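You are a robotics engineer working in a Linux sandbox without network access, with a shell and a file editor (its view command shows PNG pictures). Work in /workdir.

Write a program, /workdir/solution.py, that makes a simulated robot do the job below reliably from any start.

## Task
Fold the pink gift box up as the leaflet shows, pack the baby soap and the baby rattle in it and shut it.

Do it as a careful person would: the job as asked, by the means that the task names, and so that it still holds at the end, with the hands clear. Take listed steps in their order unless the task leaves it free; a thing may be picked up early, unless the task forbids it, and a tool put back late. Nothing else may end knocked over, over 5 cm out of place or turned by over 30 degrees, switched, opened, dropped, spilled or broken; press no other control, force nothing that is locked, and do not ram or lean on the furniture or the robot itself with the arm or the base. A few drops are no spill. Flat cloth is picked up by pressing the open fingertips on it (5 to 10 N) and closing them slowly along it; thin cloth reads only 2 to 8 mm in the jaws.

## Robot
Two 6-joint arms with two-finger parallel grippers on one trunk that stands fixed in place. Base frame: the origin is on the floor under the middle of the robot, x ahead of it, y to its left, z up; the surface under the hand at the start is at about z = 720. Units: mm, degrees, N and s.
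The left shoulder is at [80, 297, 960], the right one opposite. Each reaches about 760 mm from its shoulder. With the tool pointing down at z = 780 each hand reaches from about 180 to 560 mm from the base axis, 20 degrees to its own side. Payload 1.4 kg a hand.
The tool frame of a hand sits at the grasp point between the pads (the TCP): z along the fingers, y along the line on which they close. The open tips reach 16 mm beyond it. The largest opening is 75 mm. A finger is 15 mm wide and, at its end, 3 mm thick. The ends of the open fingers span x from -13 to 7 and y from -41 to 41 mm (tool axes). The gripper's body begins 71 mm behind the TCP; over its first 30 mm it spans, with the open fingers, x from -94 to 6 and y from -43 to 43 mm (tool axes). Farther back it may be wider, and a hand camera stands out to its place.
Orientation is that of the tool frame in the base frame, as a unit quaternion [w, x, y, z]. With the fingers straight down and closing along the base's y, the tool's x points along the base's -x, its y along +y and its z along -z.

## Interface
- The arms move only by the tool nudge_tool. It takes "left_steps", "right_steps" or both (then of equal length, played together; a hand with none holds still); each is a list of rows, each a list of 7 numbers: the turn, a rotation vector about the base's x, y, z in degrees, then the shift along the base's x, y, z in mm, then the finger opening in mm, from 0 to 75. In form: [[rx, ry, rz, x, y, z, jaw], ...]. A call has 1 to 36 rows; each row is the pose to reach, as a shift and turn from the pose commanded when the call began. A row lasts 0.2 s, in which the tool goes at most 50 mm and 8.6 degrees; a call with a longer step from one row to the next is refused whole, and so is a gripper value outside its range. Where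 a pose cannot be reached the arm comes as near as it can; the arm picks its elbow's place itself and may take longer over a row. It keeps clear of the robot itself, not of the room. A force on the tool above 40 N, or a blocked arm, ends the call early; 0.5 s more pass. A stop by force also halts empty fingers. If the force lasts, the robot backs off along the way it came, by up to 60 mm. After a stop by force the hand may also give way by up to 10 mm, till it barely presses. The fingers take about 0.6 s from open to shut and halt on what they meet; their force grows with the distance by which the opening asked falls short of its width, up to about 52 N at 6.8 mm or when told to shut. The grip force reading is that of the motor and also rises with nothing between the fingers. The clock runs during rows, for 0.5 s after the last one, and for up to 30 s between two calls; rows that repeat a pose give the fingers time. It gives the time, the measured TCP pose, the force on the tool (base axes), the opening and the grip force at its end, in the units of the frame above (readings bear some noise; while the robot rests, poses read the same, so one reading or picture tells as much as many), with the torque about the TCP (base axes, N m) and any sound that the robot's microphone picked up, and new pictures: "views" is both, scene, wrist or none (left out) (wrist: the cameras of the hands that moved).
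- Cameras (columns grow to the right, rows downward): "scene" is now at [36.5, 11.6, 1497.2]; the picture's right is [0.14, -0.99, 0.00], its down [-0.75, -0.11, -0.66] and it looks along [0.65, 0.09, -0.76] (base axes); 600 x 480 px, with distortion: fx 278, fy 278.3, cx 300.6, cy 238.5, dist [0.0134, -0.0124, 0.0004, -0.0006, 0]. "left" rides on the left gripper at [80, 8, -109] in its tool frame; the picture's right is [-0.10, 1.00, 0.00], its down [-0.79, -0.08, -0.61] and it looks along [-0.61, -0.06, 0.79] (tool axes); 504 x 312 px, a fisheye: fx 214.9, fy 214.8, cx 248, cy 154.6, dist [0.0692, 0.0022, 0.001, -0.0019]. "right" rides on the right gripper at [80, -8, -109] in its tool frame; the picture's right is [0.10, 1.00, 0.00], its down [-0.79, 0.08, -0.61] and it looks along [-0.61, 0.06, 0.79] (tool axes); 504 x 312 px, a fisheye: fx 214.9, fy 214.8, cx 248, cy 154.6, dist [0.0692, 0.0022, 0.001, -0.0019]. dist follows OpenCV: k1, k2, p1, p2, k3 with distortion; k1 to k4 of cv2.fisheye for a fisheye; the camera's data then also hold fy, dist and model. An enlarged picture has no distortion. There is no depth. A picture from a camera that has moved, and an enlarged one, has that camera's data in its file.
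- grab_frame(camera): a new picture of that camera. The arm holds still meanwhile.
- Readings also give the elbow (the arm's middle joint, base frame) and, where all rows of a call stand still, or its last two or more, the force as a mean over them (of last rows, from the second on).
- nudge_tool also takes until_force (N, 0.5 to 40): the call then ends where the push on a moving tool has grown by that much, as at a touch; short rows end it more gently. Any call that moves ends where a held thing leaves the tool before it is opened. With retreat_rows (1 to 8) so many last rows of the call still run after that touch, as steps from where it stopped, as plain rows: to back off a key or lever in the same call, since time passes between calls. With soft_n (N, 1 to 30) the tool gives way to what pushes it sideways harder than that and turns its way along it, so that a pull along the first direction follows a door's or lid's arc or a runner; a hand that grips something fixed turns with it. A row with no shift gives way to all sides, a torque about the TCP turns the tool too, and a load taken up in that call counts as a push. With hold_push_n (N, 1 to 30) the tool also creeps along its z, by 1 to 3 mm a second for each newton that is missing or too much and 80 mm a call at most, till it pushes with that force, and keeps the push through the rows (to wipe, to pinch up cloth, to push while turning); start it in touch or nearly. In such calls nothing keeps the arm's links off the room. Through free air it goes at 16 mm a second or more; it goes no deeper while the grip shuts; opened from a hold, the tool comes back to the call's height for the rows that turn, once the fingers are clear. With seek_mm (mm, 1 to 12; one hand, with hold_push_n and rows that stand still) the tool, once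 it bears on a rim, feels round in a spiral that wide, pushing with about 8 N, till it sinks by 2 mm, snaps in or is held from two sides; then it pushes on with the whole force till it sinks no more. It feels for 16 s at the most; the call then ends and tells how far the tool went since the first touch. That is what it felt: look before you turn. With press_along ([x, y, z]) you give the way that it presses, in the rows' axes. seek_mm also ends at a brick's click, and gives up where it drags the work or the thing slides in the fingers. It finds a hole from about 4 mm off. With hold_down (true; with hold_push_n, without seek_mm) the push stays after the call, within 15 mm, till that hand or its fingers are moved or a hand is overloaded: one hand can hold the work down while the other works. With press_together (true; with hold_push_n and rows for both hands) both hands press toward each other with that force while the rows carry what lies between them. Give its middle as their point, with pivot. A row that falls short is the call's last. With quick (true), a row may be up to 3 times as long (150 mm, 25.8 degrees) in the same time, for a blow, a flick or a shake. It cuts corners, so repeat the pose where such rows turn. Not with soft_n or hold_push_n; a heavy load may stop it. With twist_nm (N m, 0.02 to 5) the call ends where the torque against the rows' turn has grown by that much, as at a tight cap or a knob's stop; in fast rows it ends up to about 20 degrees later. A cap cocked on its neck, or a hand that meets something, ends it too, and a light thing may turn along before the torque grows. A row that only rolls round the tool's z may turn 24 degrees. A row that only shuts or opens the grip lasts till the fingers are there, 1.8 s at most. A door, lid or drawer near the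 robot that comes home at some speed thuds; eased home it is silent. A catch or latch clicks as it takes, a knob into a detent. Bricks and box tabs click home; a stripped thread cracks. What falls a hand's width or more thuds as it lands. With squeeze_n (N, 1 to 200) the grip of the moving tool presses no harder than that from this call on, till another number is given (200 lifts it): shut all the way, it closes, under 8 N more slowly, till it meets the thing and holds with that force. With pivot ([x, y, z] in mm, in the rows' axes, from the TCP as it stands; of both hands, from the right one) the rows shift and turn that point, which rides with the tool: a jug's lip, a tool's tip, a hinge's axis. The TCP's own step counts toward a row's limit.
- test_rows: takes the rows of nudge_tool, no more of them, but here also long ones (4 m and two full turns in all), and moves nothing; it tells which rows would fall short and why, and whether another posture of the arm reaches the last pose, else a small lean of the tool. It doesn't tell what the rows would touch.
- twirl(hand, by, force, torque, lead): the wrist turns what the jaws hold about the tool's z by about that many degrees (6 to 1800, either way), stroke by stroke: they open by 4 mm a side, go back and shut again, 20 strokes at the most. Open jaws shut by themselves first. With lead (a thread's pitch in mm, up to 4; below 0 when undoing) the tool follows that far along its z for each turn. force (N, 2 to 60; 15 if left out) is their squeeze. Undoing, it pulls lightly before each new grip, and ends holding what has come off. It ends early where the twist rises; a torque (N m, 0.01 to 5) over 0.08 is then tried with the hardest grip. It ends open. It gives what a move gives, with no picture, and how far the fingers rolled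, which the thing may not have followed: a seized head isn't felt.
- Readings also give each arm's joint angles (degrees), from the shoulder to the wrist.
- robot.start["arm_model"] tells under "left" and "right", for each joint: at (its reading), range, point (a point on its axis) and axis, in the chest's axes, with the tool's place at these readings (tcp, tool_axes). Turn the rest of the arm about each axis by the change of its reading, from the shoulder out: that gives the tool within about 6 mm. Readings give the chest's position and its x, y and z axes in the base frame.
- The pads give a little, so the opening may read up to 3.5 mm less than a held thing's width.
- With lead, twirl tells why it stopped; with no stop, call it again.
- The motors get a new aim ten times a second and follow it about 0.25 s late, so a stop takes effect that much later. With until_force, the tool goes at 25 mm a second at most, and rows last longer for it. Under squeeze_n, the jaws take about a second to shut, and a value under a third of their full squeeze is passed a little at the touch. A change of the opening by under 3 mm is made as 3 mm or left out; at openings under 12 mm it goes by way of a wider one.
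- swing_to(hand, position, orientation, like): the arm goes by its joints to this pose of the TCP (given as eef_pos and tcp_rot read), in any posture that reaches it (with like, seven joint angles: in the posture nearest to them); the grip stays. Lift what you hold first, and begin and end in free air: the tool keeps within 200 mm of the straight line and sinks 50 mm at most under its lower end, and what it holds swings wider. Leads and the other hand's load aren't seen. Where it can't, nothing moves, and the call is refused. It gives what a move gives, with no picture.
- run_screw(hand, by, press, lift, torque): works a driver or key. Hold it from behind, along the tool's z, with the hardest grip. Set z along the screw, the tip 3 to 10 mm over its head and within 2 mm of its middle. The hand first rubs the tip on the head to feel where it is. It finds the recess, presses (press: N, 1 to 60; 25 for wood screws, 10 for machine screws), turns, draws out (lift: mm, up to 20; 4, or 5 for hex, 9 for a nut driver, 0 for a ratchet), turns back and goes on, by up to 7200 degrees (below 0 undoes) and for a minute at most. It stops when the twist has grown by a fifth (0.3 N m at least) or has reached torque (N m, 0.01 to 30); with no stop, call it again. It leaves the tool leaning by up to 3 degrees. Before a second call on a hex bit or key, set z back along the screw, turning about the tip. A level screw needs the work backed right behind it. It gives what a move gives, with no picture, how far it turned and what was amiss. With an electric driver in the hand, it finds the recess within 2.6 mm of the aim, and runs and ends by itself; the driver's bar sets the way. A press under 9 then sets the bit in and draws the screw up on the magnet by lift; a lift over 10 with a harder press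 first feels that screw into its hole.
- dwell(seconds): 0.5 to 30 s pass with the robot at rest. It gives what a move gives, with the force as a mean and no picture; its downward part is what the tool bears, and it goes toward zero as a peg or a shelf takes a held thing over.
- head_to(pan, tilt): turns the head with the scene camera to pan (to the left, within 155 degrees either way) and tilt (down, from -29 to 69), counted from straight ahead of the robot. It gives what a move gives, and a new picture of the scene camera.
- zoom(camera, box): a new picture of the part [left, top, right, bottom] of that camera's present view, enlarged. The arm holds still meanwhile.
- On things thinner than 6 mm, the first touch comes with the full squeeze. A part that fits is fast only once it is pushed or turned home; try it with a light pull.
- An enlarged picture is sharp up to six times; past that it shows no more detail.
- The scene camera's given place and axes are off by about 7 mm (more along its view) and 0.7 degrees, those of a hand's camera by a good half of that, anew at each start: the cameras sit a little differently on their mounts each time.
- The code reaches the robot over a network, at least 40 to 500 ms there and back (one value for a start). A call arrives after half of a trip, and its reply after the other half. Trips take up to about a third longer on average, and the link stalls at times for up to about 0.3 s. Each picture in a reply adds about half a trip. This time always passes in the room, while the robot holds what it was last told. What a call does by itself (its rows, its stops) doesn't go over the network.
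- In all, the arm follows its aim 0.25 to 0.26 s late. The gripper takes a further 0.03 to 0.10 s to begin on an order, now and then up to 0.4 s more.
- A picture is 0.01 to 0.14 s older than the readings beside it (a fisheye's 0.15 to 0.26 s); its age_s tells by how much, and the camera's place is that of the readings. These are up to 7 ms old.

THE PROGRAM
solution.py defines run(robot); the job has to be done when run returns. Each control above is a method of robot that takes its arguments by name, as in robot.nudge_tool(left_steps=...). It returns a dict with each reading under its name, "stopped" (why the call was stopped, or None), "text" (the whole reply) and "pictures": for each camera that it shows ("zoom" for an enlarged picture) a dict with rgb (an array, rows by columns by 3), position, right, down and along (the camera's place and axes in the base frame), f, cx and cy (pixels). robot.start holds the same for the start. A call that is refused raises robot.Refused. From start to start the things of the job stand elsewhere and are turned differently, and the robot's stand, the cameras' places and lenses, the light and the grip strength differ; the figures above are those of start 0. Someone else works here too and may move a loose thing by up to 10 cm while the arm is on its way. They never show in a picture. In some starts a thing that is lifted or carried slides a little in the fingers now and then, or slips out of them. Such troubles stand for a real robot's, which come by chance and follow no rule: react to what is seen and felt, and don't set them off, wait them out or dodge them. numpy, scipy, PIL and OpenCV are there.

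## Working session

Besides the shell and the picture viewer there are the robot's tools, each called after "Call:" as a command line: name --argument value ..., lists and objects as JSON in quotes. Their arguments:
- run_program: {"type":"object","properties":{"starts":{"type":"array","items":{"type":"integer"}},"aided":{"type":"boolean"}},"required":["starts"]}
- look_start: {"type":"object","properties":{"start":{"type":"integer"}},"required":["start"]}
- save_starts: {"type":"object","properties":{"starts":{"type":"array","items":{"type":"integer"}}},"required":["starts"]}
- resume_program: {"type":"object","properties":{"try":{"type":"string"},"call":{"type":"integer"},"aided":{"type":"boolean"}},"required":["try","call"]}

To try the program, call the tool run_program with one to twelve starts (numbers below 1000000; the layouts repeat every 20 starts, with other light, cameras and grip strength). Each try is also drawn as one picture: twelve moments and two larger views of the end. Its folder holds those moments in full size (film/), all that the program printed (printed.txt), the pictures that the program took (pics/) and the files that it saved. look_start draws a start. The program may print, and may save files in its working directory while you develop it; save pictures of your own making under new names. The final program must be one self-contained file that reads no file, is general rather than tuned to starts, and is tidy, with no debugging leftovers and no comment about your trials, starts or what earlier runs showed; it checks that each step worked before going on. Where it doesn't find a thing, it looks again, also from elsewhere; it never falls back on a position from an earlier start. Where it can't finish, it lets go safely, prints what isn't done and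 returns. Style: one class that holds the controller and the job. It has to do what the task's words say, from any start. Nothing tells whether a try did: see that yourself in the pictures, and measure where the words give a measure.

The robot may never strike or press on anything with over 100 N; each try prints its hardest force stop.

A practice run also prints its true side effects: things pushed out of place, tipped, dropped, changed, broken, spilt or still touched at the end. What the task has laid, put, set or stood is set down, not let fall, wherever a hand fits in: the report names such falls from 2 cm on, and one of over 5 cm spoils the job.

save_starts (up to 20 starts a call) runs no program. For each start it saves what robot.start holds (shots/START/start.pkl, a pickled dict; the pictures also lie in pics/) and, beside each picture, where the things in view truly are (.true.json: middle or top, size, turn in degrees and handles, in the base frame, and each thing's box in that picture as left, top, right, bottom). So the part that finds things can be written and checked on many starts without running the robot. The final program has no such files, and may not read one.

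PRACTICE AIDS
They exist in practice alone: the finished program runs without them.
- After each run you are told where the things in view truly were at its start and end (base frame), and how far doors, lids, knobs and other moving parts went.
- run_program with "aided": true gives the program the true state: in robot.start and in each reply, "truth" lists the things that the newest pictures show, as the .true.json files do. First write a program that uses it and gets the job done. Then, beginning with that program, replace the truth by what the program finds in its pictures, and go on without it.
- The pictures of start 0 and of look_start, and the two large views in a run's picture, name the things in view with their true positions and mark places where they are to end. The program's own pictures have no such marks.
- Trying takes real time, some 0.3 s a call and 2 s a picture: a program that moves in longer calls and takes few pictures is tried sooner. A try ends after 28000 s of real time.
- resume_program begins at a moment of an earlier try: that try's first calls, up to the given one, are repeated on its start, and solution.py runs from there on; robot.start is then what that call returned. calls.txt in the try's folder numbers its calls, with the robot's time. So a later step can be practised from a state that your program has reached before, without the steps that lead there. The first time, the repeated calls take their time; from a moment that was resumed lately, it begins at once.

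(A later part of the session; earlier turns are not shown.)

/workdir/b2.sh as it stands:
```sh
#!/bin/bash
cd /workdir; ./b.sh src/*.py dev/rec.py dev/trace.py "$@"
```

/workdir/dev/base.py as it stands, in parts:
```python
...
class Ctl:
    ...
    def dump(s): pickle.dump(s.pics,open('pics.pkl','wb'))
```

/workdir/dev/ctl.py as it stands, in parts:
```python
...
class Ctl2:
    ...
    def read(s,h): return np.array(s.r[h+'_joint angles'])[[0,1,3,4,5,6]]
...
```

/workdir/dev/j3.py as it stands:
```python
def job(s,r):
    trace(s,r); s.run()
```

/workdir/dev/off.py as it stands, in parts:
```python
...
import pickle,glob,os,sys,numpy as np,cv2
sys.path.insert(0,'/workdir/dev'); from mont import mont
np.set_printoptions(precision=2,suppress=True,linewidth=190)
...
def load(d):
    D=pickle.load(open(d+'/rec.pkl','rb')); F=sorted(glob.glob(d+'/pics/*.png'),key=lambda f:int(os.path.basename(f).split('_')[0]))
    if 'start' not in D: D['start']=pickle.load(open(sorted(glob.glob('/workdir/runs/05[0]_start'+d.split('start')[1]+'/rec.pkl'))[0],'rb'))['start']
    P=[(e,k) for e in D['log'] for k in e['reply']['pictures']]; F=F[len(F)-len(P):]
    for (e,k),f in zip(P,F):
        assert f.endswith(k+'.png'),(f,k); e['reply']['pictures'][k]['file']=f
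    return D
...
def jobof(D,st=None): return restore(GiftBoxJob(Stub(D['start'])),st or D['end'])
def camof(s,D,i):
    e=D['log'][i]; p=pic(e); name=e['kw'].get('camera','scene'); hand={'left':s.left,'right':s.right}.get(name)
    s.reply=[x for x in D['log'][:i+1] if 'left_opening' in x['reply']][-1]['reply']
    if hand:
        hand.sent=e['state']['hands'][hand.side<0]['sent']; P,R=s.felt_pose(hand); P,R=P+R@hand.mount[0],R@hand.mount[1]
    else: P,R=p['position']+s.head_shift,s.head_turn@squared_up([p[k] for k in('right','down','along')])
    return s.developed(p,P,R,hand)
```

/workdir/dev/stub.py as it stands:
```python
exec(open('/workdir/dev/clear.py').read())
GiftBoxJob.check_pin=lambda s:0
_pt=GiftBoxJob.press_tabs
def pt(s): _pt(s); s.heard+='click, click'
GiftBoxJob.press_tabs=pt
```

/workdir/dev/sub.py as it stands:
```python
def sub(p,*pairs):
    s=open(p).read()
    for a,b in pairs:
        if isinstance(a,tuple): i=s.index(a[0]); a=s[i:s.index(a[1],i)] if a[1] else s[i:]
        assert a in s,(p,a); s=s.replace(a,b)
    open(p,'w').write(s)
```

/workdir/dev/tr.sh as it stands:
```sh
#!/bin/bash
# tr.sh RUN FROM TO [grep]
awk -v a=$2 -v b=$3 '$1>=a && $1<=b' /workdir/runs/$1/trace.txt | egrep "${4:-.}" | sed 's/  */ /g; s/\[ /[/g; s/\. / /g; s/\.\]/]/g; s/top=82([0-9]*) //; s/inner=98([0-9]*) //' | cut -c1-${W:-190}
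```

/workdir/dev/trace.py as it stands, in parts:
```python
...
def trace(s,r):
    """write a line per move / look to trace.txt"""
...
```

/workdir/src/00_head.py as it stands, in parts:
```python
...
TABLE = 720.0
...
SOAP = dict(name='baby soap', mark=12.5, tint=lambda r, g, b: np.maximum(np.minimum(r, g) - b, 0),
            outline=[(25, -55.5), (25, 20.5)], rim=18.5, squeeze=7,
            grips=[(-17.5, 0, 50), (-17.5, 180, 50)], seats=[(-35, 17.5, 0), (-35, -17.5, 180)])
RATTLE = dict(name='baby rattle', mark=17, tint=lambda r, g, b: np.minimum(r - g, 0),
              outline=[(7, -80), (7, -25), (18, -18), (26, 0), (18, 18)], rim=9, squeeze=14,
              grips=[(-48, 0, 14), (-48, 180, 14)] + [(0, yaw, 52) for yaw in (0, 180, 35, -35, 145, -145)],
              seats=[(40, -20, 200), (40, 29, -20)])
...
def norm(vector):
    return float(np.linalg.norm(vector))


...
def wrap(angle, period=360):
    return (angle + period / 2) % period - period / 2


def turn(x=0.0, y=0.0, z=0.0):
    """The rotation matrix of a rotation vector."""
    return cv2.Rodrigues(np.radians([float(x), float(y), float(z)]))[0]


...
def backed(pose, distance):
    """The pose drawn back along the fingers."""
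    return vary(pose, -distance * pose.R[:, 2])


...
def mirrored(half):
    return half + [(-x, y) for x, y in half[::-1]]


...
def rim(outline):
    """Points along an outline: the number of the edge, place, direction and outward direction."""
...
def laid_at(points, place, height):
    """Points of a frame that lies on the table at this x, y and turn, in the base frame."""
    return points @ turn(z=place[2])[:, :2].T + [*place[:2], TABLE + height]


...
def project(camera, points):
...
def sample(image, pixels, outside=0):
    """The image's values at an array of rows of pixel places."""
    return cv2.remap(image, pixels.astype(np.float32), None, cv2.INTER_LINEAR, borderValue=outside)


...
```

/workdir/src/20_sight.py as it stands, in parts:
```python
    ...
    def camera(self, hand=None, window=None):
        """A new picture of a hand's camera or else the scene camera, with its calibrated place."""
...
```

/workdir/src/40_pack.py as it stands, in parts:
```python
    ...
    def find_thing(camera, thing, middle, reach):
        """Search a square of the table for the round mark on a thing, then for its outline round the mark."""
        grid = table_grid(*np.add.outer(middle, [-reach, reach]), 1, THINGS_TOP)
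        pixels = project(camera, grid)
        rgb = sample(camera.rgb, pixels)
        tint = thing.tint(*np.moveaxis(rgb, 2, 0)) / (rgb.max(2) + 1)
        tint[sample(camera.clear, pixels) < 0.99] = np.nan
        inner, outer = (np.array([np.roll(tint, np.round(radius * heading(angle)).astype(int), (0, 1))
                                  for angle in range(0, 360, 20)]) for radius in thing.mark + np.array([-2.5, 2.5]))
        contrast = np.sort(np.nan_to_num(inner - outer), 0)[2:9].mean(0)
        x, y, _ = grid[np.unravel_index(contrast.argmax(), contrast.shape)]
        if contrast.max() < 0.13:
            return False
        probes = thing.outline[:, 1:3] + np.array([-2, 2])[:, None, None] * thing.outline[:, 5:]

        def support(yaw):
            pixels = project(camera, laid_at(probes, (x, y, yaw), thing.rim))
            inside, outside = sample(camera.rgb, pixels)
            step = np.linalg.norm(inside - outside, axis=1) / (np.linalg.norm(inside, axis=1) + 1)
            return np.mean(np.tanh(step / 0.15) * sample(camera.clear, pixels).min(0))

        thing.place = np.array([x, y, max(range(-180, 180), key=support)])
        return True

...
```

View /workdir/pics/v1.png

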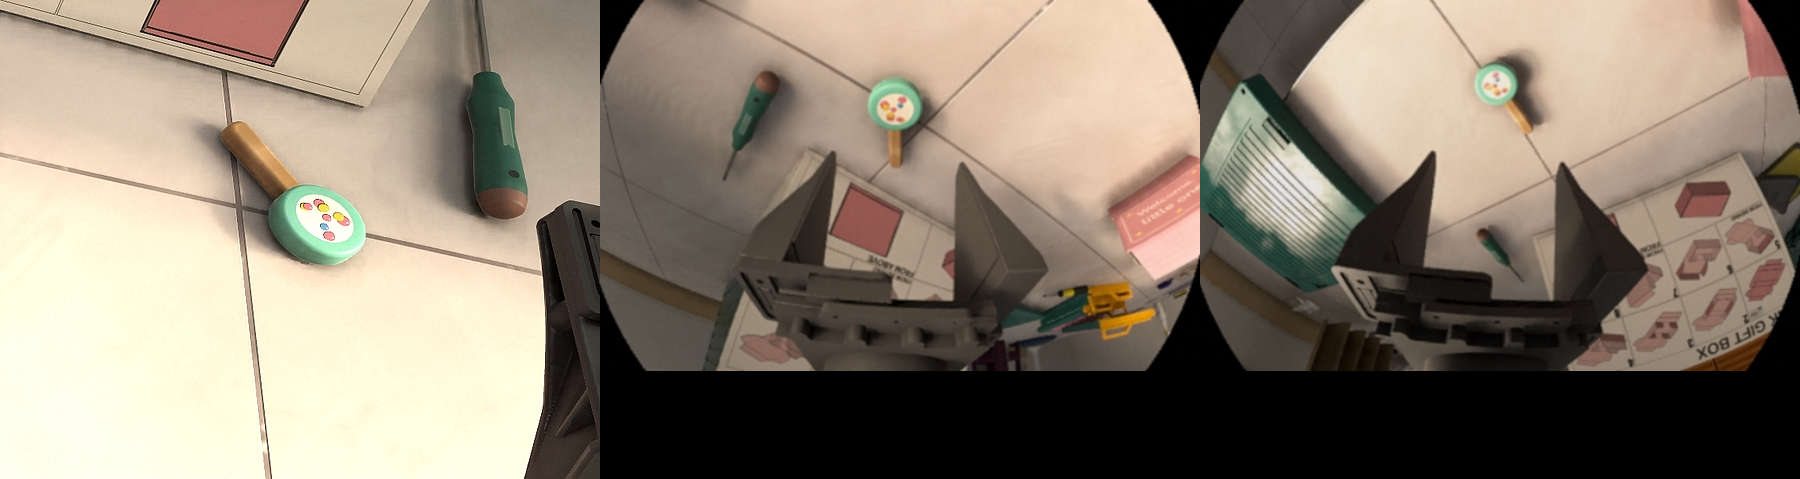

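```bash
cd /workdir; cat > dev/fb_make.py <<'EOF'
# collect all find_thing calls with truth into /tmp/fb.pkl
import sys,re; sys.path.insert(0,'/workdir/dev')
from off import *
out=[]
for d in sorted(sum([glob.glob(f'/workdir/runs/{a}*') for a in sys.argv[1:]],[])):
    try: D=load(d)
    except Exception as e: print(d,e); continue
    seen=set()
    for l in open(d+'/trace.txt'):
        m=re.match(r'(\d+) FIND \S+ baby (\w+) (\w+) True \[(.*?)\] err .* true \[(.*?)\]',l)
        if not m: continue
        n=int(m[1]); t=np.array(m[5].split(),float); key=(m[2],m[3],tuple(t[:4]))
        if key in seen: continue
        seen.add(key); e=D['log'][n-1]
        s=jobof(D,e['state']); c=camof(s,D,n-1); c.hand=None; c.lens={k:v for k,v in c.lens.items() if k!='rgb'}; c.rgb=c.rgb.astype(np.uint8); c.clear=c.clear.astype(np.uint8); del c.pink
        true=np.r_[laid_at(np.array([0,17.5 if m[2]=='soap' else 27]),(t[0],t[1],t[3]),0)[:2],t[3]]
        out.append((d[-11:],n,m[2],m[3],vars(c),true,np.array(m[4].split(),float)))
pickle.dump(out,open('/tmp/fb.pkl','wb')); print(len(out))
EOF
python3 dev/fb_make.py 058 059 062
cat > dev/fb.py <<'EOF'
import sys; sys.path.insert(0,'/workdir/dev')
from off import *
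B=pickle.load(open('/tmp/fb.pkl','rb'))
T={n:SimpleNamespace(**{**t,'outline':rim(np.array(mirrored(t['outline']),float))}) for n,t in(('soap',SOAP),('rattle',RATTLE))}
def steps(cam,th,x,y,depths):
    probes = th.outline[:, 1:3] + np.array(depths,float)[:, None, None] * th.outline[:, 5:]
    o=[]
    for yaw in range(-180,180):
        px=project(cam,laid_at(probes,(x,y,yaw),th.rim)); o.append((sample(cam.rgb,px),sample(cam.clear,px)))
    return np.array([a for a,b in o]),np.array([b for a,b in o])
depths=[-6,-5,-4,-3,-2,2,3,4,5,6]
def st(C,a,b,k=.15):
    i,o=C[:,depths.index(a)],C[:,depths.index(b)]
    return np.tanh(np.linalg.norm(i-o,axis=2)/(np.linalg.norm(i,axis=2)+1)/k)
V={'old':lambda C:st(C,-2,2),
   'min25':lambda C:np.minimum(st(C,-2,2),st(C,-5,5)),
   'min36+':lambda C:np.minimum(st(C,-3,3),st(C,-6,6))+.4*st(C,-2,2),
   'min36+k3':lambda C:np.minimum(st(C,-3,3,.3),st(C,-6,6,.3))+.4*st(C,-2,2,.3),
   'min36k3':lambda C:np.minimum(st(C,-3,3,.3),st(C,-6,6,.3)),
   'min36':lambda C:np.minimum(st(C,-3,3),st(C,-6,6)),
   'sum':lambda C:st(C,-2,2,.3)+st(C,-4,4,.3)+st(C,-6,6,.3),
   }
R={}
for run,n,name,cn,c,true,found in B:
    cam=SimpleNamespace(**c); cam.rgb=cam.rgb.astype(np.float32); cam.clear=cam.clear.astype(np.float32)
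    if norm(found[:2]-true[:2])>12: print('far',run,n,name,cn,found,true); continue
    C,K=steps(cam,T[name],*found[:2],depths)
    for k,f in V.items():
        sc=(f(C)*K.min(1)).mean(1); e=wrap(np.arange(-180,180)-true[2])
        near=abs(e)<20; margin=(sc[near].max()-sc[~near].max())/(sc[near].max()-np.median(sc)+1e-6)
        R.setdefault((name,'scene' if cn=='scene' else 'hand',k),[]).append((e[sc.argmax()],margin,run,n))
for k,v in sorted(R.items()):
    e=np.array([x[0] for x in v]); m=np.array([x[1] for x in v])
    print(k,len(e),'bad',(abs(e)>12).sum(),'rms %.1f max %.0f'%(np.sqrt(np.mean(e[abs(e)<=12]**2)),abs(e[abs(e)<=12]).max()),'margins',np.sort(m)[:5],[(x[2],x[3]) for x in v if abs(x[0])>12][:3])
EOF
python3 dev/fb.py
```

```text
202
far 059_start35 142 rattle right [ 628. -307.    8.] [ 599.71 -298.2     7.  ]
far 062_start56 47 rattle right [ 482. -213.  133.] [ 469.58 -215.76  134.  ]
('rattle', 'hand', 'min25') 37 bad 1 rms 1.0 max 2 margins [-0.06  0.05  0.32  0.35  0.39] [('062_start51', 878)]
('rattle', 'hand', 'min36') 37 bad 1 rms 1.0 max 3 margins [-0.03  0.21  0.28  0.29  0.3 ] [('062_start51', 878)]
('rattle', 'hand', 'min36+') 37 bad 0 rms 1.0 max 3 margins [0.01 0.26 0.26 0.28 0.33] []
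('rattle', 'hand', 'min36+k3') 37 bad 1 rms 1.3 max 5 margins [-0.01  0.24  0.34  0.36  0.39] [('062_start51', 878)]
('rattle', 'hand', 'min36k3') 37 bad 1 rms 1.3 max 5 margins [0.08 0.21 0.37 0.38 0.39] [('062_start47', 779)]
('rattle', 'hand', 'old') 37 bad 2 rms 1.0 max 2 margins [-0.18 -0.13  0.28  0.33  0.33] [('062_start51', 878), ('062_start51', 1089)]
('rattle', 'hand', 'sum') 37 bad 2 rms 2.3 max 11 margins [-0.18  0.23  0.25  0.26  0.28] [('062_start47', 779), ('062_start51', 878)]
('rattle', 'scene', 'min25') 61 bad 0 rms 3.4 max 9 margins [0.03 0.08 0.17 0.24 0.26] []
('rattle', 'scene', 'min36') 61 bad 0 rms 5.1 max 12 margins [0.06 0.13 0.17 0.18 0.21] []
('rattle', 'scene', 'min36+') 61 bad 0 rms 3.9 max 10 margins [0.08 0.14 0.2  0.21 0.22] []
('rattle', 'scene', 'min36+k3') 61 bad 0 rms 6.1 max 10 margins [0.09 0.29 0.31 0.32 0.33] []
('rattle', 'scene', 'min36k3') 61 bad 0 rms 6.8 max 10 margins [0.09 0.19 0.3  0.32 0.33] []
('rattle', 'scene', 'old') 61 bad 2 rms 3.5 max 10 margins [-0.3  -0.08  0.05  0.13  0.16] [('062_start51', 70), ('062_start51', 1085)]
('rattle', 'scene', 'sum') 61 bad 1 rms 7.3 max 10 margins [-0.22  0.14  0.21  0.25  0.28] [('062_start51', 70)]
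('soap', 'hand', 'min25') 38 bad 0 rms 0.7 max 1 margins [0.42 0.5  0.53 0.54 0.61] []
('soap', 'hand', 'min36') 38 bad 0 rms 0.8 max 2 margins [0.47 0.48 0.5  0.53 0.58] []
('soap', 'hand', 'min36+') 38 bad 0 rms 0.7 max 1 margins [0.45 0.49 0.51 0.55 0.61] []
('soap', 'hand', 'min36+k3') 38 bad 0 rms 0.7 max 1 margins [0.47 0.56 0.56 0.6  0.66] []
('soap', 'hand', 'min36k3') 38 bad 0 rms 0.9 max 2 margins [0.48 0.55 0.55 0.6  0.62] []
('soap', 'hand', 'old') 38 bad 0 rms 0.7 max 1 margins [0.4  0.52 0.53 0.56 0.57] []
('soap', 'hand', 'sum') 38 bad 0 rms 0.7 max 1 margins [0.46 0.48 0.56 0.57 0.59] []
('soap', 'scene', 'min25') 64 bad 0 rms 1.3 max 3 margins [0.09 0.32 0.41 0.43 0.44] []
('soap', 'scene', 'min36') 64 bad 0 rms 1.8 max 4 margins [0.2  0.38 0.44 0.44 0.44] []
('soap', 'scene', 'min36+') 64 bad 0 rms 1.3 max 3 margins [0.2  0.34 0.47 0.47 0.49] []
('soap', 'scene', 'min36+k3') 64 bad 0 rms 1.2 max 3 margins [0.44 0.51 0.53 0.53 0.53] []
('soap', 'scene', 'min36k3') 64 bad 0 rms 1.9 max 4 margins [0.45 0.46 0.48 0.48 0.48] []
('soap', 'scene', 'old') 64 bad 0 rms 1.1 max 2 margins [0.04 0.22 0.31 0.34 0.42] []
('soap', 'scene', 'sum') 64 bad 0 rms 1.2 max 2 margins [0.39 0.41 0.44 0.45 0.45] []
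```

```bash
cd /workdir; python3 - <<'EOF'
s=open('dev/fb.py').read()
i=s.index("V={"); j=s.index("R={}")
s=s[:i]+'''def hs(C,a,b,k=.06):
    i,o=C[:,depths.index(a)],C[:,depths.index(b)]
    return np.tanh(np.linalg.norm(i/(i.sum(2,keepdims=True)+1)-o/(o.sum(2,keepdims=True)+1),axis=2)/k)
def ls(C,a,b,k=.15,w=.3):
    d=np.log((C[:,depths.index(a)]+8)/(C[:,depths.index(b)]+8)); d=d-(1-w)*d.mean(2,keepdims=True)
    return np.tanh(np.linalg.norm(d,axis=2)/k)
V={'hue2':lambda C:hs(C,-2,2),'hue3':lambda C:hs(C,-3,3),'hue4':lambda C:hs(C,-4,4),'hue4k':lambda C:hs(C,-4,4,.12),
   'hue24':lambda C:hs(C,-2,2)+hs(C,-4,4),
   'log3':lambda C:ls(C,-3,3,.3),'log3w':lambda C:ls(C,-3,3,.3,.15),'log24w':lambda C:ls(C,-2,2,.25,.15)+ls(C,-4,4,.25,.15),'log24':lambda C:ls(C,-2,2,.3)+ls(C,-4,4,.3),
   'logmin':lambda C:np.minimum(ls(C,-2,2,.25),ls(C,-5,5,.25)),
   }
'''+s[j:]
open('dev/fb.py','w').write(s)
EOF
python3 dev/fb.py | cut -c1-150
```

```text
far 059_start35 142 rattle right [ 628. -307.    8.] [ 599.71 -298.2     7.  ]
far 062_start56 47 rattle right [ 482. -213.  133.] [ 469.58 -215.76  134.  ]
('rattle', 'hand', 'hue2') 37 bad 0 rms 0.7 max 1 margins [0.65 0.66 0.72 0.72 0.74] []
('rattle', 'hand', 'hue24') 37 bad 0 rms 0.7 max 1 margins [0.64 0.65 0.68 0.7  0.7 ] []
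('rattle', 'hand', 'hue3') 37 bad 0 rms 0.7 max 1 margins [0.61 0.65 0.68 0.7  0.7 ] []
('rattle', 'hand', 'hue4') 37 bad 0 rms 0.8 max 2 margins [0.61 0.62 0.63 0.65 0.67] []
('rattle', 'hand', 'hue4k') 37 bad 0 rms 0.7 max 1 margins [0.63 0.66 0.67 0.68 0.69] []
('rattle', 'hand', 'log24') 37 bad 0 rms 0.6 max 2 margins [0.43 0.52 0.58 0.62 0.62] []
('rattle', 'hand', 'log24w') 37 bad 0 rms 0.6 max 1 margins [0.61 0.65 0.67 0.67 0.67] []
('rattle', 'hand', 'log3') 37 bad 0 rms 0.6 max 1 margins [0.39 0.47 0.59 0.62 0.62] []
('rattle', 'hand', 'log3w') 37 bad 0 rms 0.6 max 1 margins [0.61 0.62 0.68 0.68 0.69] []
('rattle', 'hand', 'logmin') 37 bad 0 rms 0.7 max 2 margins [0.52 0.62 0.63 0.68 0.68] []
('rattle', 'scene', 'hue2') 61 bad 0 rms 2.8 max 5 margins [0.24 0.43 0.49 0.52 0.54] []
('rattle', 'scene', 'hue24') 61 bad 0 rms 2.1 max 5 margins [0.37 0.4  0.47 0.5  0.55] []
('rattle', 'scene', 'hue3') 61 bad 0 rms 1.9 max 5 margins [0.28 0.29 0.4  0.45 0.48] []
('rattle', 'scene', 'hue4') 61 bad 0 rms 1.2 max 5 margins [0.33 0.38 0.43 0.48 0.48] []
('rattle', 'scene', 'hue4k') 61 bad 1 rms 1.2 max 5 margins [-0.07  0.24  0.26  0.33  0.4 ] [('062_start55', 855)]
('rattle', 'scene', 'log24') 61 bad 0 rms 2.8 max 5 margins [0.26 0.28 0.43 0.45 0.48] []
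('rattle', 'scene', 'log24w') 61 bad 0 rms 2.5 max 5 margins [0.4  0.45 0.48 0.5  0.52] []
('rattle', 'scene', 'log3') 61 bad 0 rms 2.7 max 6 margins [0.16 0.18 0.41 0.42 0.43] []
('rattle', 'scene', 'log3w') 61 bad 0 rms 2.2 max 5 margins [0.29 0.36 0.4  0.41 0.45] []
('rattle', 'scene', 'logmin') 61 bad 0 rms 2.8 max 5 margins [0.41 0.46 0.47 0.49 0.49] []
('soap', 'hand', 'hue2') 38 bad 0 rms 0.8 max 2 margins [0.46 0.5  0.55 0.57 0.6 ] []
('soap', 'hand', 'hue24') 38 bad 0 rms 0.8 max 2 margins [0.46 0.54 0.55 0.57 0.57] []
('soap', 'hand', 'hue3') 38 bad 0 rms 0.7 max 2 margins [0.44 0.53 0.54 0.55 0.56] []
('soap', 'hand', 'hue4') 38 bad 0 rms 0.8 max 2 margins [0.47 0.47 0.48 0.58 0.59] []
('soap', 'hand', 'hue4k') 38 bad 0 rms 0.8 max 2 margins [0.44 0.48 0.48 0.53 0.57] []
('soap', 'hand', 'log24') 38 bad 0 rms 0.7 max 1 margins [0.48 0.59 0.61 0.64 0.65] []
('soap', 'hand', 'log24w') 38 bad 0 rms 0.6 max 1 margins [0.48 0.57 0.61 0.63 0.65] []
('soap', 'hand', 'log3') 38 bad 0 rms 0.6 max 1 margins [0.46 0.58 0.6  0.62 0.64] []
('soap', 'hand', 'log3w') 38 bad 0 rms 0.6 max 1 margins [0.47 0.55 0.6  0.63 0.64] []
('soap', 'hand', 'logmin') 38 bad 0 rms 0.7 max 1 margins [0.51 0.56 0.61 0.63 0.63] []
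('soap', 'scene', 'hue2') 64 bad 0 rms 1.0 max 3 margins [0.46 0.52 0.52 0.53 0.54] []
('soap', 'scene', 'hue24') 64 bad 0 rms 0.9 max 2 margins [0.48 0.51 0.54 0.56 0.57] []
('soap', 'scene', 'hue3') 64 bad 0 rms 1.2 max 3 margins [0.48 0.5  0.5  0.53 0.53] []
('soap', 'scene', 'hue4') 64 bad 0 rms 2.0 max 5 margins [0.44 0.45 0.45 0.48 0.48] []
('soap', 'scene', 'hue4k') 64 bad 0 rms 2.1 max 5 margins [0.42 0.45 0.45 0.48 0.49] []
('soap', 'scene', 'log24') 64 bad 0 rms 1.1 max 2 margins [0.51 0.51 0.52 0.55 0.58] []
('soap', 'scene', 'log24w') 64 bad 0 rms 1.0 max 2 margins [0.54 0.55 0.55 0.55 0.56] []
('soap', 'scene', 'log3') 64 bad 0 rms 1.7 max 3 margins [0.44 0.5  0.51 0.53 0.54] []
('soap', 'scene', 'log3w') 64 bad 0 rms 1.5 max 3 margins [0.52 0.53 0.54 0.54 0.55] []
('soap', 'scene', 'logmin') 64 bad 0 rms 1.1 max 2 margins [0.48 0.55 0.56 0.56 0.56] []
```

```bash
cd /workdir; cat > dev/ed1.py <<'EOF'
from sub import sub
sub('/workdir/src/40_pack.py',
 ("np.array([-2, 2])[:, None, None]","np.array([-4, -2, 2, 4])[:, None, None]"),
 (("            inside, outside = sample(camera.rgb, pixels)\n","\n        thing.place = np.array([x, y, max("),
 '''            colour = np.log(sample(camera.rgb, pixels) + 8)
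            colour -= 0.85 * colour.mean(2, keepdims=True)
            step = np.linalg.norm(colour[:2] - colour[:1:-1], axis=2)
            return np.mean(np.tanh(step / 0.25) * sample(camera.clear, pixels).min(0))
'''),
 ('''        """Search a square of the table for the round mark on a thing, then for its outline round the mark."""''',
  '''        """Search a square of the table for the round mark on a thing, then for its outline round the mark.

        The outline is told by a change of hue, since shadows and the table's joints change the brightness too.
        """'''))
EOF
cd dev; python3 ed1.py; cd ..;  W=170 dev/tr.sh 062_start55 68 100 | cut -c1-150; echo ...; W=150 dev/tr.sh 062_start55 752 900 'FIND|PLAN|TROUBLE|pick_up|put_down|let_go' | cut -c1-140 | head -70
```

```text
68 97 pick_up:1378 r [82 337 132][133 281 133] j75 g0 F[0 -1 1] [365 31 -155] 
69 101 pick_up:1379 r [-100 428 116][-51 370 114] j75 g0 F[8 -4 0] [365 31 -155] 
71 FIND pick_up:1381 baby rattle right True [602 -297 7] err [2.3 1.2 0 ] true [603 -325 729 7 0]
72 103 pick_up:1384 r [-92 424 46][-46 363 50] j75 g0 F[-3 3 0] [365 31 -155] 
73 105 touch_down:1368 r [-97 426 20][-51 364 21] j75 g0 F[-2 2 1] [365 31 -155] 
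74 106 touch_down:1370 r [-103 431 10][-57 370 10] j75 g0 F[8 -5 1] [365 31 -155] 
75 108 touch_down:1371 r [-99 429 -1][-53 369 0] j75 g0 F[-2 1 12] [365 31 -155] 
76 109 pick_up:1388 r [-99 428 2][-53 367 3] j75 g0 F[3 -2 -1] [365 31 -155] 
77 112 pick_up:1389 r [-91 420 2][-60 378 3] j51 g14 F[-6 2 0] [365 31 -155] 
78 113 pick_up:1390 r [-91 420 2][-60 378 3] j51 g14 F[-5 3 0] [365 31 -155] 
79 115 pick_up:1393 r [-90 419 7][-59 377 8] j51 g15 F[-1 0 -3] [365 31 -155] 
80 117 pick_up:1394 r [-81 408 30][-61 381 31] j33 g0 F[-1 -1 0] [365 31 -155] 
80 TROUBLE RuntimeError('stopped in row 2 (right hand): the held thing left the tool; the commanded pose is now the measured one') ['make_room:1533', 
81 119 let_go:1658 l [-117 -419 210][-85 -350 209] j75 g0 F[-1 1 -3] [365 31 -155] 
82 121 let_go:1653 r [-73 393 17][-72 392 17] j0 g14 F[4 -1 6] [365 31 -155] 
83 122 let_go:1658 r [-80 399 18][-71 387 18] j14 g0 F[1 0 5] [365 31 -155] 
84 124 let_go:1660 r [-77 399 49][-68 387 50] j14 g0 F[0 -1 -3] [365 31 -155] 
85 126 let_go:1661 r [-97 409 120][-88 397 120] j14 g0 F[7 -3 -1] [365 31 -155] 
87 128 let_go:1664 l [-116 -418 204][-83 -349 204] j75 g0 F[-1 1 2] [365 31 -155] 
89 135 let_go:1664 r [241 340 205][275 408 205] j75 g0 F[-2 2 2] [365 31 -155] 
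90 FIND locate:1298 baby soap scene True [423.5 394 -91 ] err [1 -1.7 0 ] true [405 396 729 -91 0]
91 FIND locate:1298 baby rattle scene True [599 -300 9] err [-4.6 -0.9 4 ] true [606 -326 729 5 0]
92 PLAN baby rattle (52, array([0 , 0 , 18.5]), array([-0., -0., -125]), array([370., -391., 90]), array([0., 0., 32]))
93 143 pick_up:1378 r [84 342 132][134 284 132] j75 g0 F[-1 0 2] [365 31 -155] 
94 146 pick_up:1379 r [-105 434 117][-57 375 114] j75 g0 F[6 -3 -1] [365 31 -155] 
96 FIND pick_up:1381 baby rattle right True [606 -299 5] err [2.4 0.1 0 ] true [606 -326 729 5 0]
97 149 pick_up:1384 r [-96 428 57][-51 366 59] j75 g0 F[-8 4 0] [365 31 -155] 
98 151 touch_down:1368 r [-99 433 27][-56 370 27] j75 g0 F[0 0 2] [365 31 -155] 
99 153 touch_down:1370 r [-103 432 5][-59 369 5] j75 g0 F[0 0 1] [365 31 -155] 
100 155 touch_down:1371 r [-101 433 0][-58 370 0] j75 g0 F[-3 2 13] [365 31 -155] 
...
752 FIND locate:1298 baby soap scene True [420.5 394 -91 ] err [-2 -1.7 0 ] true [405 396 729 -91 0]
753 FIND locate:1298 baby rattle scene True [376 -395 87] err [-3 1 -3] true [406 -396 729 90 0]
753 PLAN baby soap (50, array([2.5, -20.2, 24 ]), array([14.9, -0.8, 90.3]), array([409.7, 20.9, 178 ]), array([0 , 0 , 77.5]))
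754 1319 pick_up:1378 l [11 -375 139][9 -300 128] j75 g0 F[0 0 1] [377 41 178] 
755 1320 pick_up:1379 l [10 -376 119][7 -301 108] j75 g0 F[0 -1 2] [377 41 178] 
757 FIND pick_up:1381 baby soap left True [419.5 393 -91 ] err [-3 -2.7 0 ] true [405 396 729 -91 0]
758 1323 pick_up:1384 l [-9 -390 73][-12 -315 62] j75 g0 F[4 2 1] [377 41 178] 
762 1329 pick_up:1388 l [-12 -390 10][-15 -314 0] j75 g0 F[-3 0 4] [377 41 178] 
763 1334 pick_up:1389 l [-11 -352 3][-11 -350 3] j0 g0 F[0 -1 0] [377 41 178] 
764 1335 pick_up:1390 l [-11 -352 3][-11 -350 3] j0 g0 F[0 1 0] [377 41 178] 
764 TROUBLE RuntimeError('the baby soap is not between the fingers') ['pack:1620', 'carry:1418', 'pick_up:1391', 'check_grip:1400']
765 1337 let_go:1658 l [-9 -351 2][-9 -349 2] j0 g0 F[-2 -1 1] [377 41 178] 
766 1339 let_go:1660 l [-1 -348 39][-1 -346 39] j0 g0 F[-2 -2 -3] [377 41 178] 
767 1341 let_go:1661 l [-7 -349 113][-7 -348 113] j0 g0 F[1 0 -1] [377 41 178] 
768 1342 let_go:1658 r [75 428 210][72 504 210] j75 g0 F[-2 0 -2] [377 41 178] 
769 1344 let_go:1664 l [97 -417 204][93 -342 203] j75 g0 F[0 2 -2] [377 41 178] 
770 1345 let_go:1664 r [72 425 202][69 501 202] j75 g0 F[3 -1 -1] [377 41 178] 
774 FIND locate:1298 baby soap scene True [358.5 387 -89 ] err [-2 -2 1] true [343 389 729 -90 0]
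775 FIND locate:1298 baby rattle scene True [376 -395 87] err [-3 1 -3] true [406 -396 729 90 0]
775 PLAN baby soap (50, array([2.5, -20.2, 24 ]), array([14.9, -0.8, 90.3]), array([409.7, 20.9, 178 ]), array([0 , 0 , 77.5]))
776 1350 pick_up:1378 l [73 -364 141][68 -289 130] j75 g0 F[-3 -1 -1] [377 41 178] 
777 1351 pick_up:1379 l [73 -365 118][68 -291 107] j75 g0 F[0 0 2] [377 41 178] 
779 FIND pick_up:1381 baby soap left True [358.5 386 -91 ] err [-2 -3 -1] true [343 389 729 -90 0]
780 1354 pick_up:1384 l [53 -380 73][49 -305 62] j75 g0 F[1 2 1] [377 41 178] 
784 1359 pick_up:1388 l [46 -382 11][44 -307 1] j75 g1 F[-2 0 -1] [377 41 178] 
785 1363 pick_up:1389 l [46 -372 9][44 -319 2] j51 g7 F[-2 0 0] [377 41 178] 
786 1364 pick_up:1390 l [47 -371 9][45 -319 2] j51 g7 F[-2 0 0] [377 41 178] 
787 1366 pick_up:1393 l [41 -371 24][39 -319 16] j51 g7 F[0 0 -4] [377 41 178] 
788 1367 pick_up:1394 l [45 -370 89][43 -318 82] j51 g7 F[0 -1 -3] [377 41 178] 
789 1373 put_down:1404 l [-57 -3 87][-6 -2 79] j51 g4 F[4 -4 0] [377 41 178] 
793 1378 put_down:1407 l [-64 2 13][-12 3 5] j51 g6 F[2 -1 5] [377 41 178] 
794 1381 put_down:1409 l [-69 1 12][-7 3 3] j62 g0 F[1 -1 3] [377 41 178] 
795 1382 put_down:1410 l [-72 3 33][-9 5 24] j62 g0 F[1 0 -2] [377 41 178] 
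796 1384 put_down:1411 l [-67 -1 88][-4 1 78] j62 g0 F[0 0 -2] [377 41 178] 
801 FIND locate:1298 baby soap scene True [414.7 18.9 179 ] err [-0.9 -2.6 0 ] true [416 39 732 179 0]
802 FIND locate:1298 baby rattle scene True [376 -395 87] err [-3 1 -3] true [406 -396 729 90 0]
802 PLAN baby rattle (52, array([0 , 0 , 18.5]), array([-0., -0., -125]), array([334.4, 12.1, 158 ]), array([0 , 0 , 186.9]))
803 1393 pick_up:1378 r [-34 403 188][9 466 188] j75 g0 F[5 0 -2] [377 41 178] 
804 1394 pick_up:1379 r [-36 402 188][9 464 188] j75 g0 F[4 -1 -1] [377 41 178] 
806 FIND pick_up:1381 baby rattle right True [375 -394 89] err [-4 2 -1] true [406 -396 729 90 0]
807 1398 pick_up:1384 r [-32 400 63][11 463 63] j75 g0 F[0 0 1] [377 41 178] 
811 1403 pick_up:1388 r [-39 403 1][3 466 1] j75 g0 F[-4 2 -2] [377 41 178] 
812 1406 pick_up:1389 r [-30 412 1][0 455 1] j51 g14 F[-3 1 0] [377 41 178] 
813 1408 pick_up:1390 r [-30 412 1][0 455 1] j51 g15 F[-3 1 -1] [377 41 178] 
814 1410 pick_up:1393 r [-28 421 20][-9 449 20] j32 g0 F[0 -1 -1] [377 41 178] 
814 TROUBLE RuntimeError('stopped in row 4 (right hand): the held thing left the tool; the commanded pose is now the measured one') ['pack:1
815 1412 let_go:1658 l [104 -415 206][101 -339 206] j75 g0 F[-4 0 2] [377 41 178] 
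816 1413 let_go:1653 r [-19 435 18][-19 436 18] j0 g4 F[0 0 12] [377 41 178] 
817 1415 let_go:1658 r [-26 427 18][-17 439 18] j14 g0 F[0 0 7] [377 41 178] 
818 1417 let_go:1660 r [-24 426 56][-15 438 55] j14 g0 F[0 0 -2] [377 41 178] 
819 1418 let_go:1661 r [-27 426 114][-18 439 113] j14 g0 F[0 1 -2] [377 41 178] 
821 1420 let_go:1664 l [103 -415 202][100 -339 203] j75 g0 F[0 -1 2] [377 41 178] 
823 1424 let_go:1664 r [68 423 205][67 499 205] j75 g0 F[-4 1 1] [377 41 178] 
827 FIND locate:1298 baby soap scene True [413.7 19.9 179 ] err [-1.9 -1.6 0 ] true [416 39 732 179 0]
828 FIND locate:1298 baby rattle scene True [379 -400 91] err [-3.1 0.9 -3 ] true [409 -399 729 94 0]
828 PLAN baby rattle (52, array([0 , 0 , 18.5]), array([-0., -0., -125]), array([334.4, 11.9, 158 ]), array([0 , 0 , 187.1]))
829 1429 pick_up:1378 r [-37 408 188][2 473 188] j75 g0 F[5 -1 -2] [377 41 178] 
830 1430 pick_up:1379 r [-37 407 187][4 472 187] j75 g0 F[4 -1 -2] [377 41 178] 
832 FIND pick_up:1381 baby rattle right True [377 -400 92] err [-5.1 0.9 -2 ] true [409 -399 729 94 0]
833 1434 pick_up:1384 r [-31 407 62][9 472 62] j75 g0 F[-1 -1 2] [377 41 178] 
837 1439 pick_up:1388 r [-39 405 1][0 470 1] j75 g0 F[-3 1 -2] [377 41 178] 
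838 1442 pick_up:1389 r [-32 415 2][-5 460 3] j51 g10 F[-1 0 0] [377 41 178] 
839 1444 pick_up:1390 r [-32 415 2][-5 460 3] j51 g10 F[-2 1 0] [377 41 178] 
840 1445 pick_up:1393 r [-33 415 15][-6 460 15] j51 g11 F[0 0 -3] [377 41 178] 
841 1449 pick_up:1394 r [-32 415 186][-5 460 186] j51 g11 F[0 0 -2] [377 41 178] 
842 1452 put_down:1404 r [57 7 188][27 50 188] j51 g11 F[5 5 -3] [377 41 178] 
846 1460 put_down:1407 r [49 9 5][19 52 5] j51 g10 F[-2 -3 2] [377 41 178] 
847 1463 put_down:1409 r [55 6 5][18 60 5] j64 g0 F[0 0 1] [377 41 178] 
848 1464 put_down:1410 r [55 7 24][18 60 25] j64 g0 F[1 0 -2] [377 41 178] 
849 1467 put_down:1411 r [59 -1 185][21 53 185] j64 g0 F[2 0 -2] [377 41 178] 
```

```bash
cd /workdir; cat > dev/inside.py <<'EOF'
import sys; sys.path.insert(0,'/workdir/dev')
from off import *
T={n:rim(np.array(mirrored(t['outline']),float)) for n,t in(('soap',SOAP),('rattle',RATTLE))}
for d in sorted(sum([glob.glob(f'/workdir/runs/{a}*') for a in sys.argv[1:]],[])):
    L=pickle.load(open(d+'/rec.pkl','rb'))['log']; E=[e for e in L if 'pack' in e['where']]
    if not E: continue
    t=E[-1]['true']; o=[]
    for n in T:
        if n not in t: continue
        v=t[n]; p=np.r_[laid_at(np.array([0,17.5 if n=='soap' else 27]),(v[0],v[1],v[3]),0)[:2],v[3]]
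        x,y,_=((laid_at(T[n][:,1:3],p,0)-[*t['place'][:2],TABLE])@turn(z=t['place'][2])).T
        o.append(f'{n} x {x.min():.0f}..{x.max():.0f} y {y.min():.0f}..{y.max():.0f} z{v[2]:.0f}')
    print(d[-11:],*o,'| end',{k:L[-1]['true'].get(k) for k in('back','lid','flap')})
EOF
python3 dev/inside.py 059 062
```

```text
059_start20 soap x -62..-10 y -41..36 z732 rattle x 7..62 y -48..51 z732 | end {'back': 87.8, 'lid': 92.7, 'flap': 87.1}
059_start22 soap x -65..-13 y -38..38 z732 rattle x 7..64 y -44..55 z732 | end {'back': 87.4, 'lid': 88.9, 'flap': 90.2}
059_start25 soap x -63..-11 y -37..39 z732 rattle x 4..61 y -39..60 z732 | end {'back': 87.6, 'lid': 92.6, 'flap': 87.1}
059_start26 soap x -60..-10 y -38..38 z732 rattle x 2..60 y -49..50 z732 | end {'back': 88.3, 'lid': 92.8, 'flap': 87.1}
059_start28 soap x -63..-13 y -39..37 z732 rattle x 4..60 y -50..50 z732 | end {'back': 87.4, 'lid': 90.0, 'flap': 89.4}
059_start30 soap x -64..-12 y -42..34 z732 rattle x 7..61 y -45..55 z732 | end {'back': 87.7, 'lid': 93.3, 'flap': 86.5}
059_start32 soap x -62..-10 y -38..38 z732 rattle x 7..64 y -44..55 z732 | end {'back': 87.5, 'lid': 90.7, 'flap': 88.8}
062_start41 soap x -63..-13 y -43..33 z732 rattle x 2..61 y -39..60 z732 | end {'back': 87.7, 'lid': 93.2, 'flap': 86.6}
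062_start43 soap x -64..-14 y -39..37 z732 rattle x 7..64 y -39..60 z732 | end {'back': 87.7, 'lid': 94.3, 'flap': 85.5}
062_start44 soap x -62..-10 y -36..40 z732 rattle x 1..56 y -49..51 z732 | end {'back': 87.7, 'lid': 93.6, 'flap': 86.2}
062_start47 soap x -62..-10 y -37..41 z732 rattle x 4..63 y -41..58 z732 | end {'back': 87.7, 'lid': 93.5, 'flap': 86.3}
062_start49 soap x -64..-13 y -43..34 z732 rattle x 5..61 y -46..54 z732 | end {'back': 87.7, 'lid': 93.3, 'flap': 86.4}
062_start51 soap x -67..-15 y -42..36 z732 rattle x 6..65 y -42..57 z732 | end {'back': 87.7, 'lid': 94.0, 'flap': 85.7}
062_start54 soap x -64..-14 y -38..38 z732 rattle x 0..60 y -44..55 z732 | end {'back': 87.7, 'lid': 93.5, 'flap': 86.3}
062_start55 soap x -65..-13 y -38..39 z732 rattle x 2..58 y -46..54 z732 | end {'back': 87.7, 'lid': 93.7, 'flap': 86.1}
062_start57 soap x -62..-10 y -37..39 z732 rattle x 4..59 y -46..54 z732 | end {'back': 87.7, 'lid': 93.6, 'flap': 86.2}
062_start58 soap x -64..-13 y -44..33 z732 rattle x 4..61 y -40..59 z732 | end {'back': 87.7, 'lid': 93.3, 'flap': 86.4}
```

```bash
cd /workdir; ./b2.sh dev/j3.py; python3 dev/dry3.py 4 /workdir/dev/stub.py | egrep -v "'gap'|PLAN" | tail -3; rm -rf dev/src_064; cp -r src dev/src_064
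```

```text
The box is folded, packed and shut.
ok 4 880.9999999999991
```

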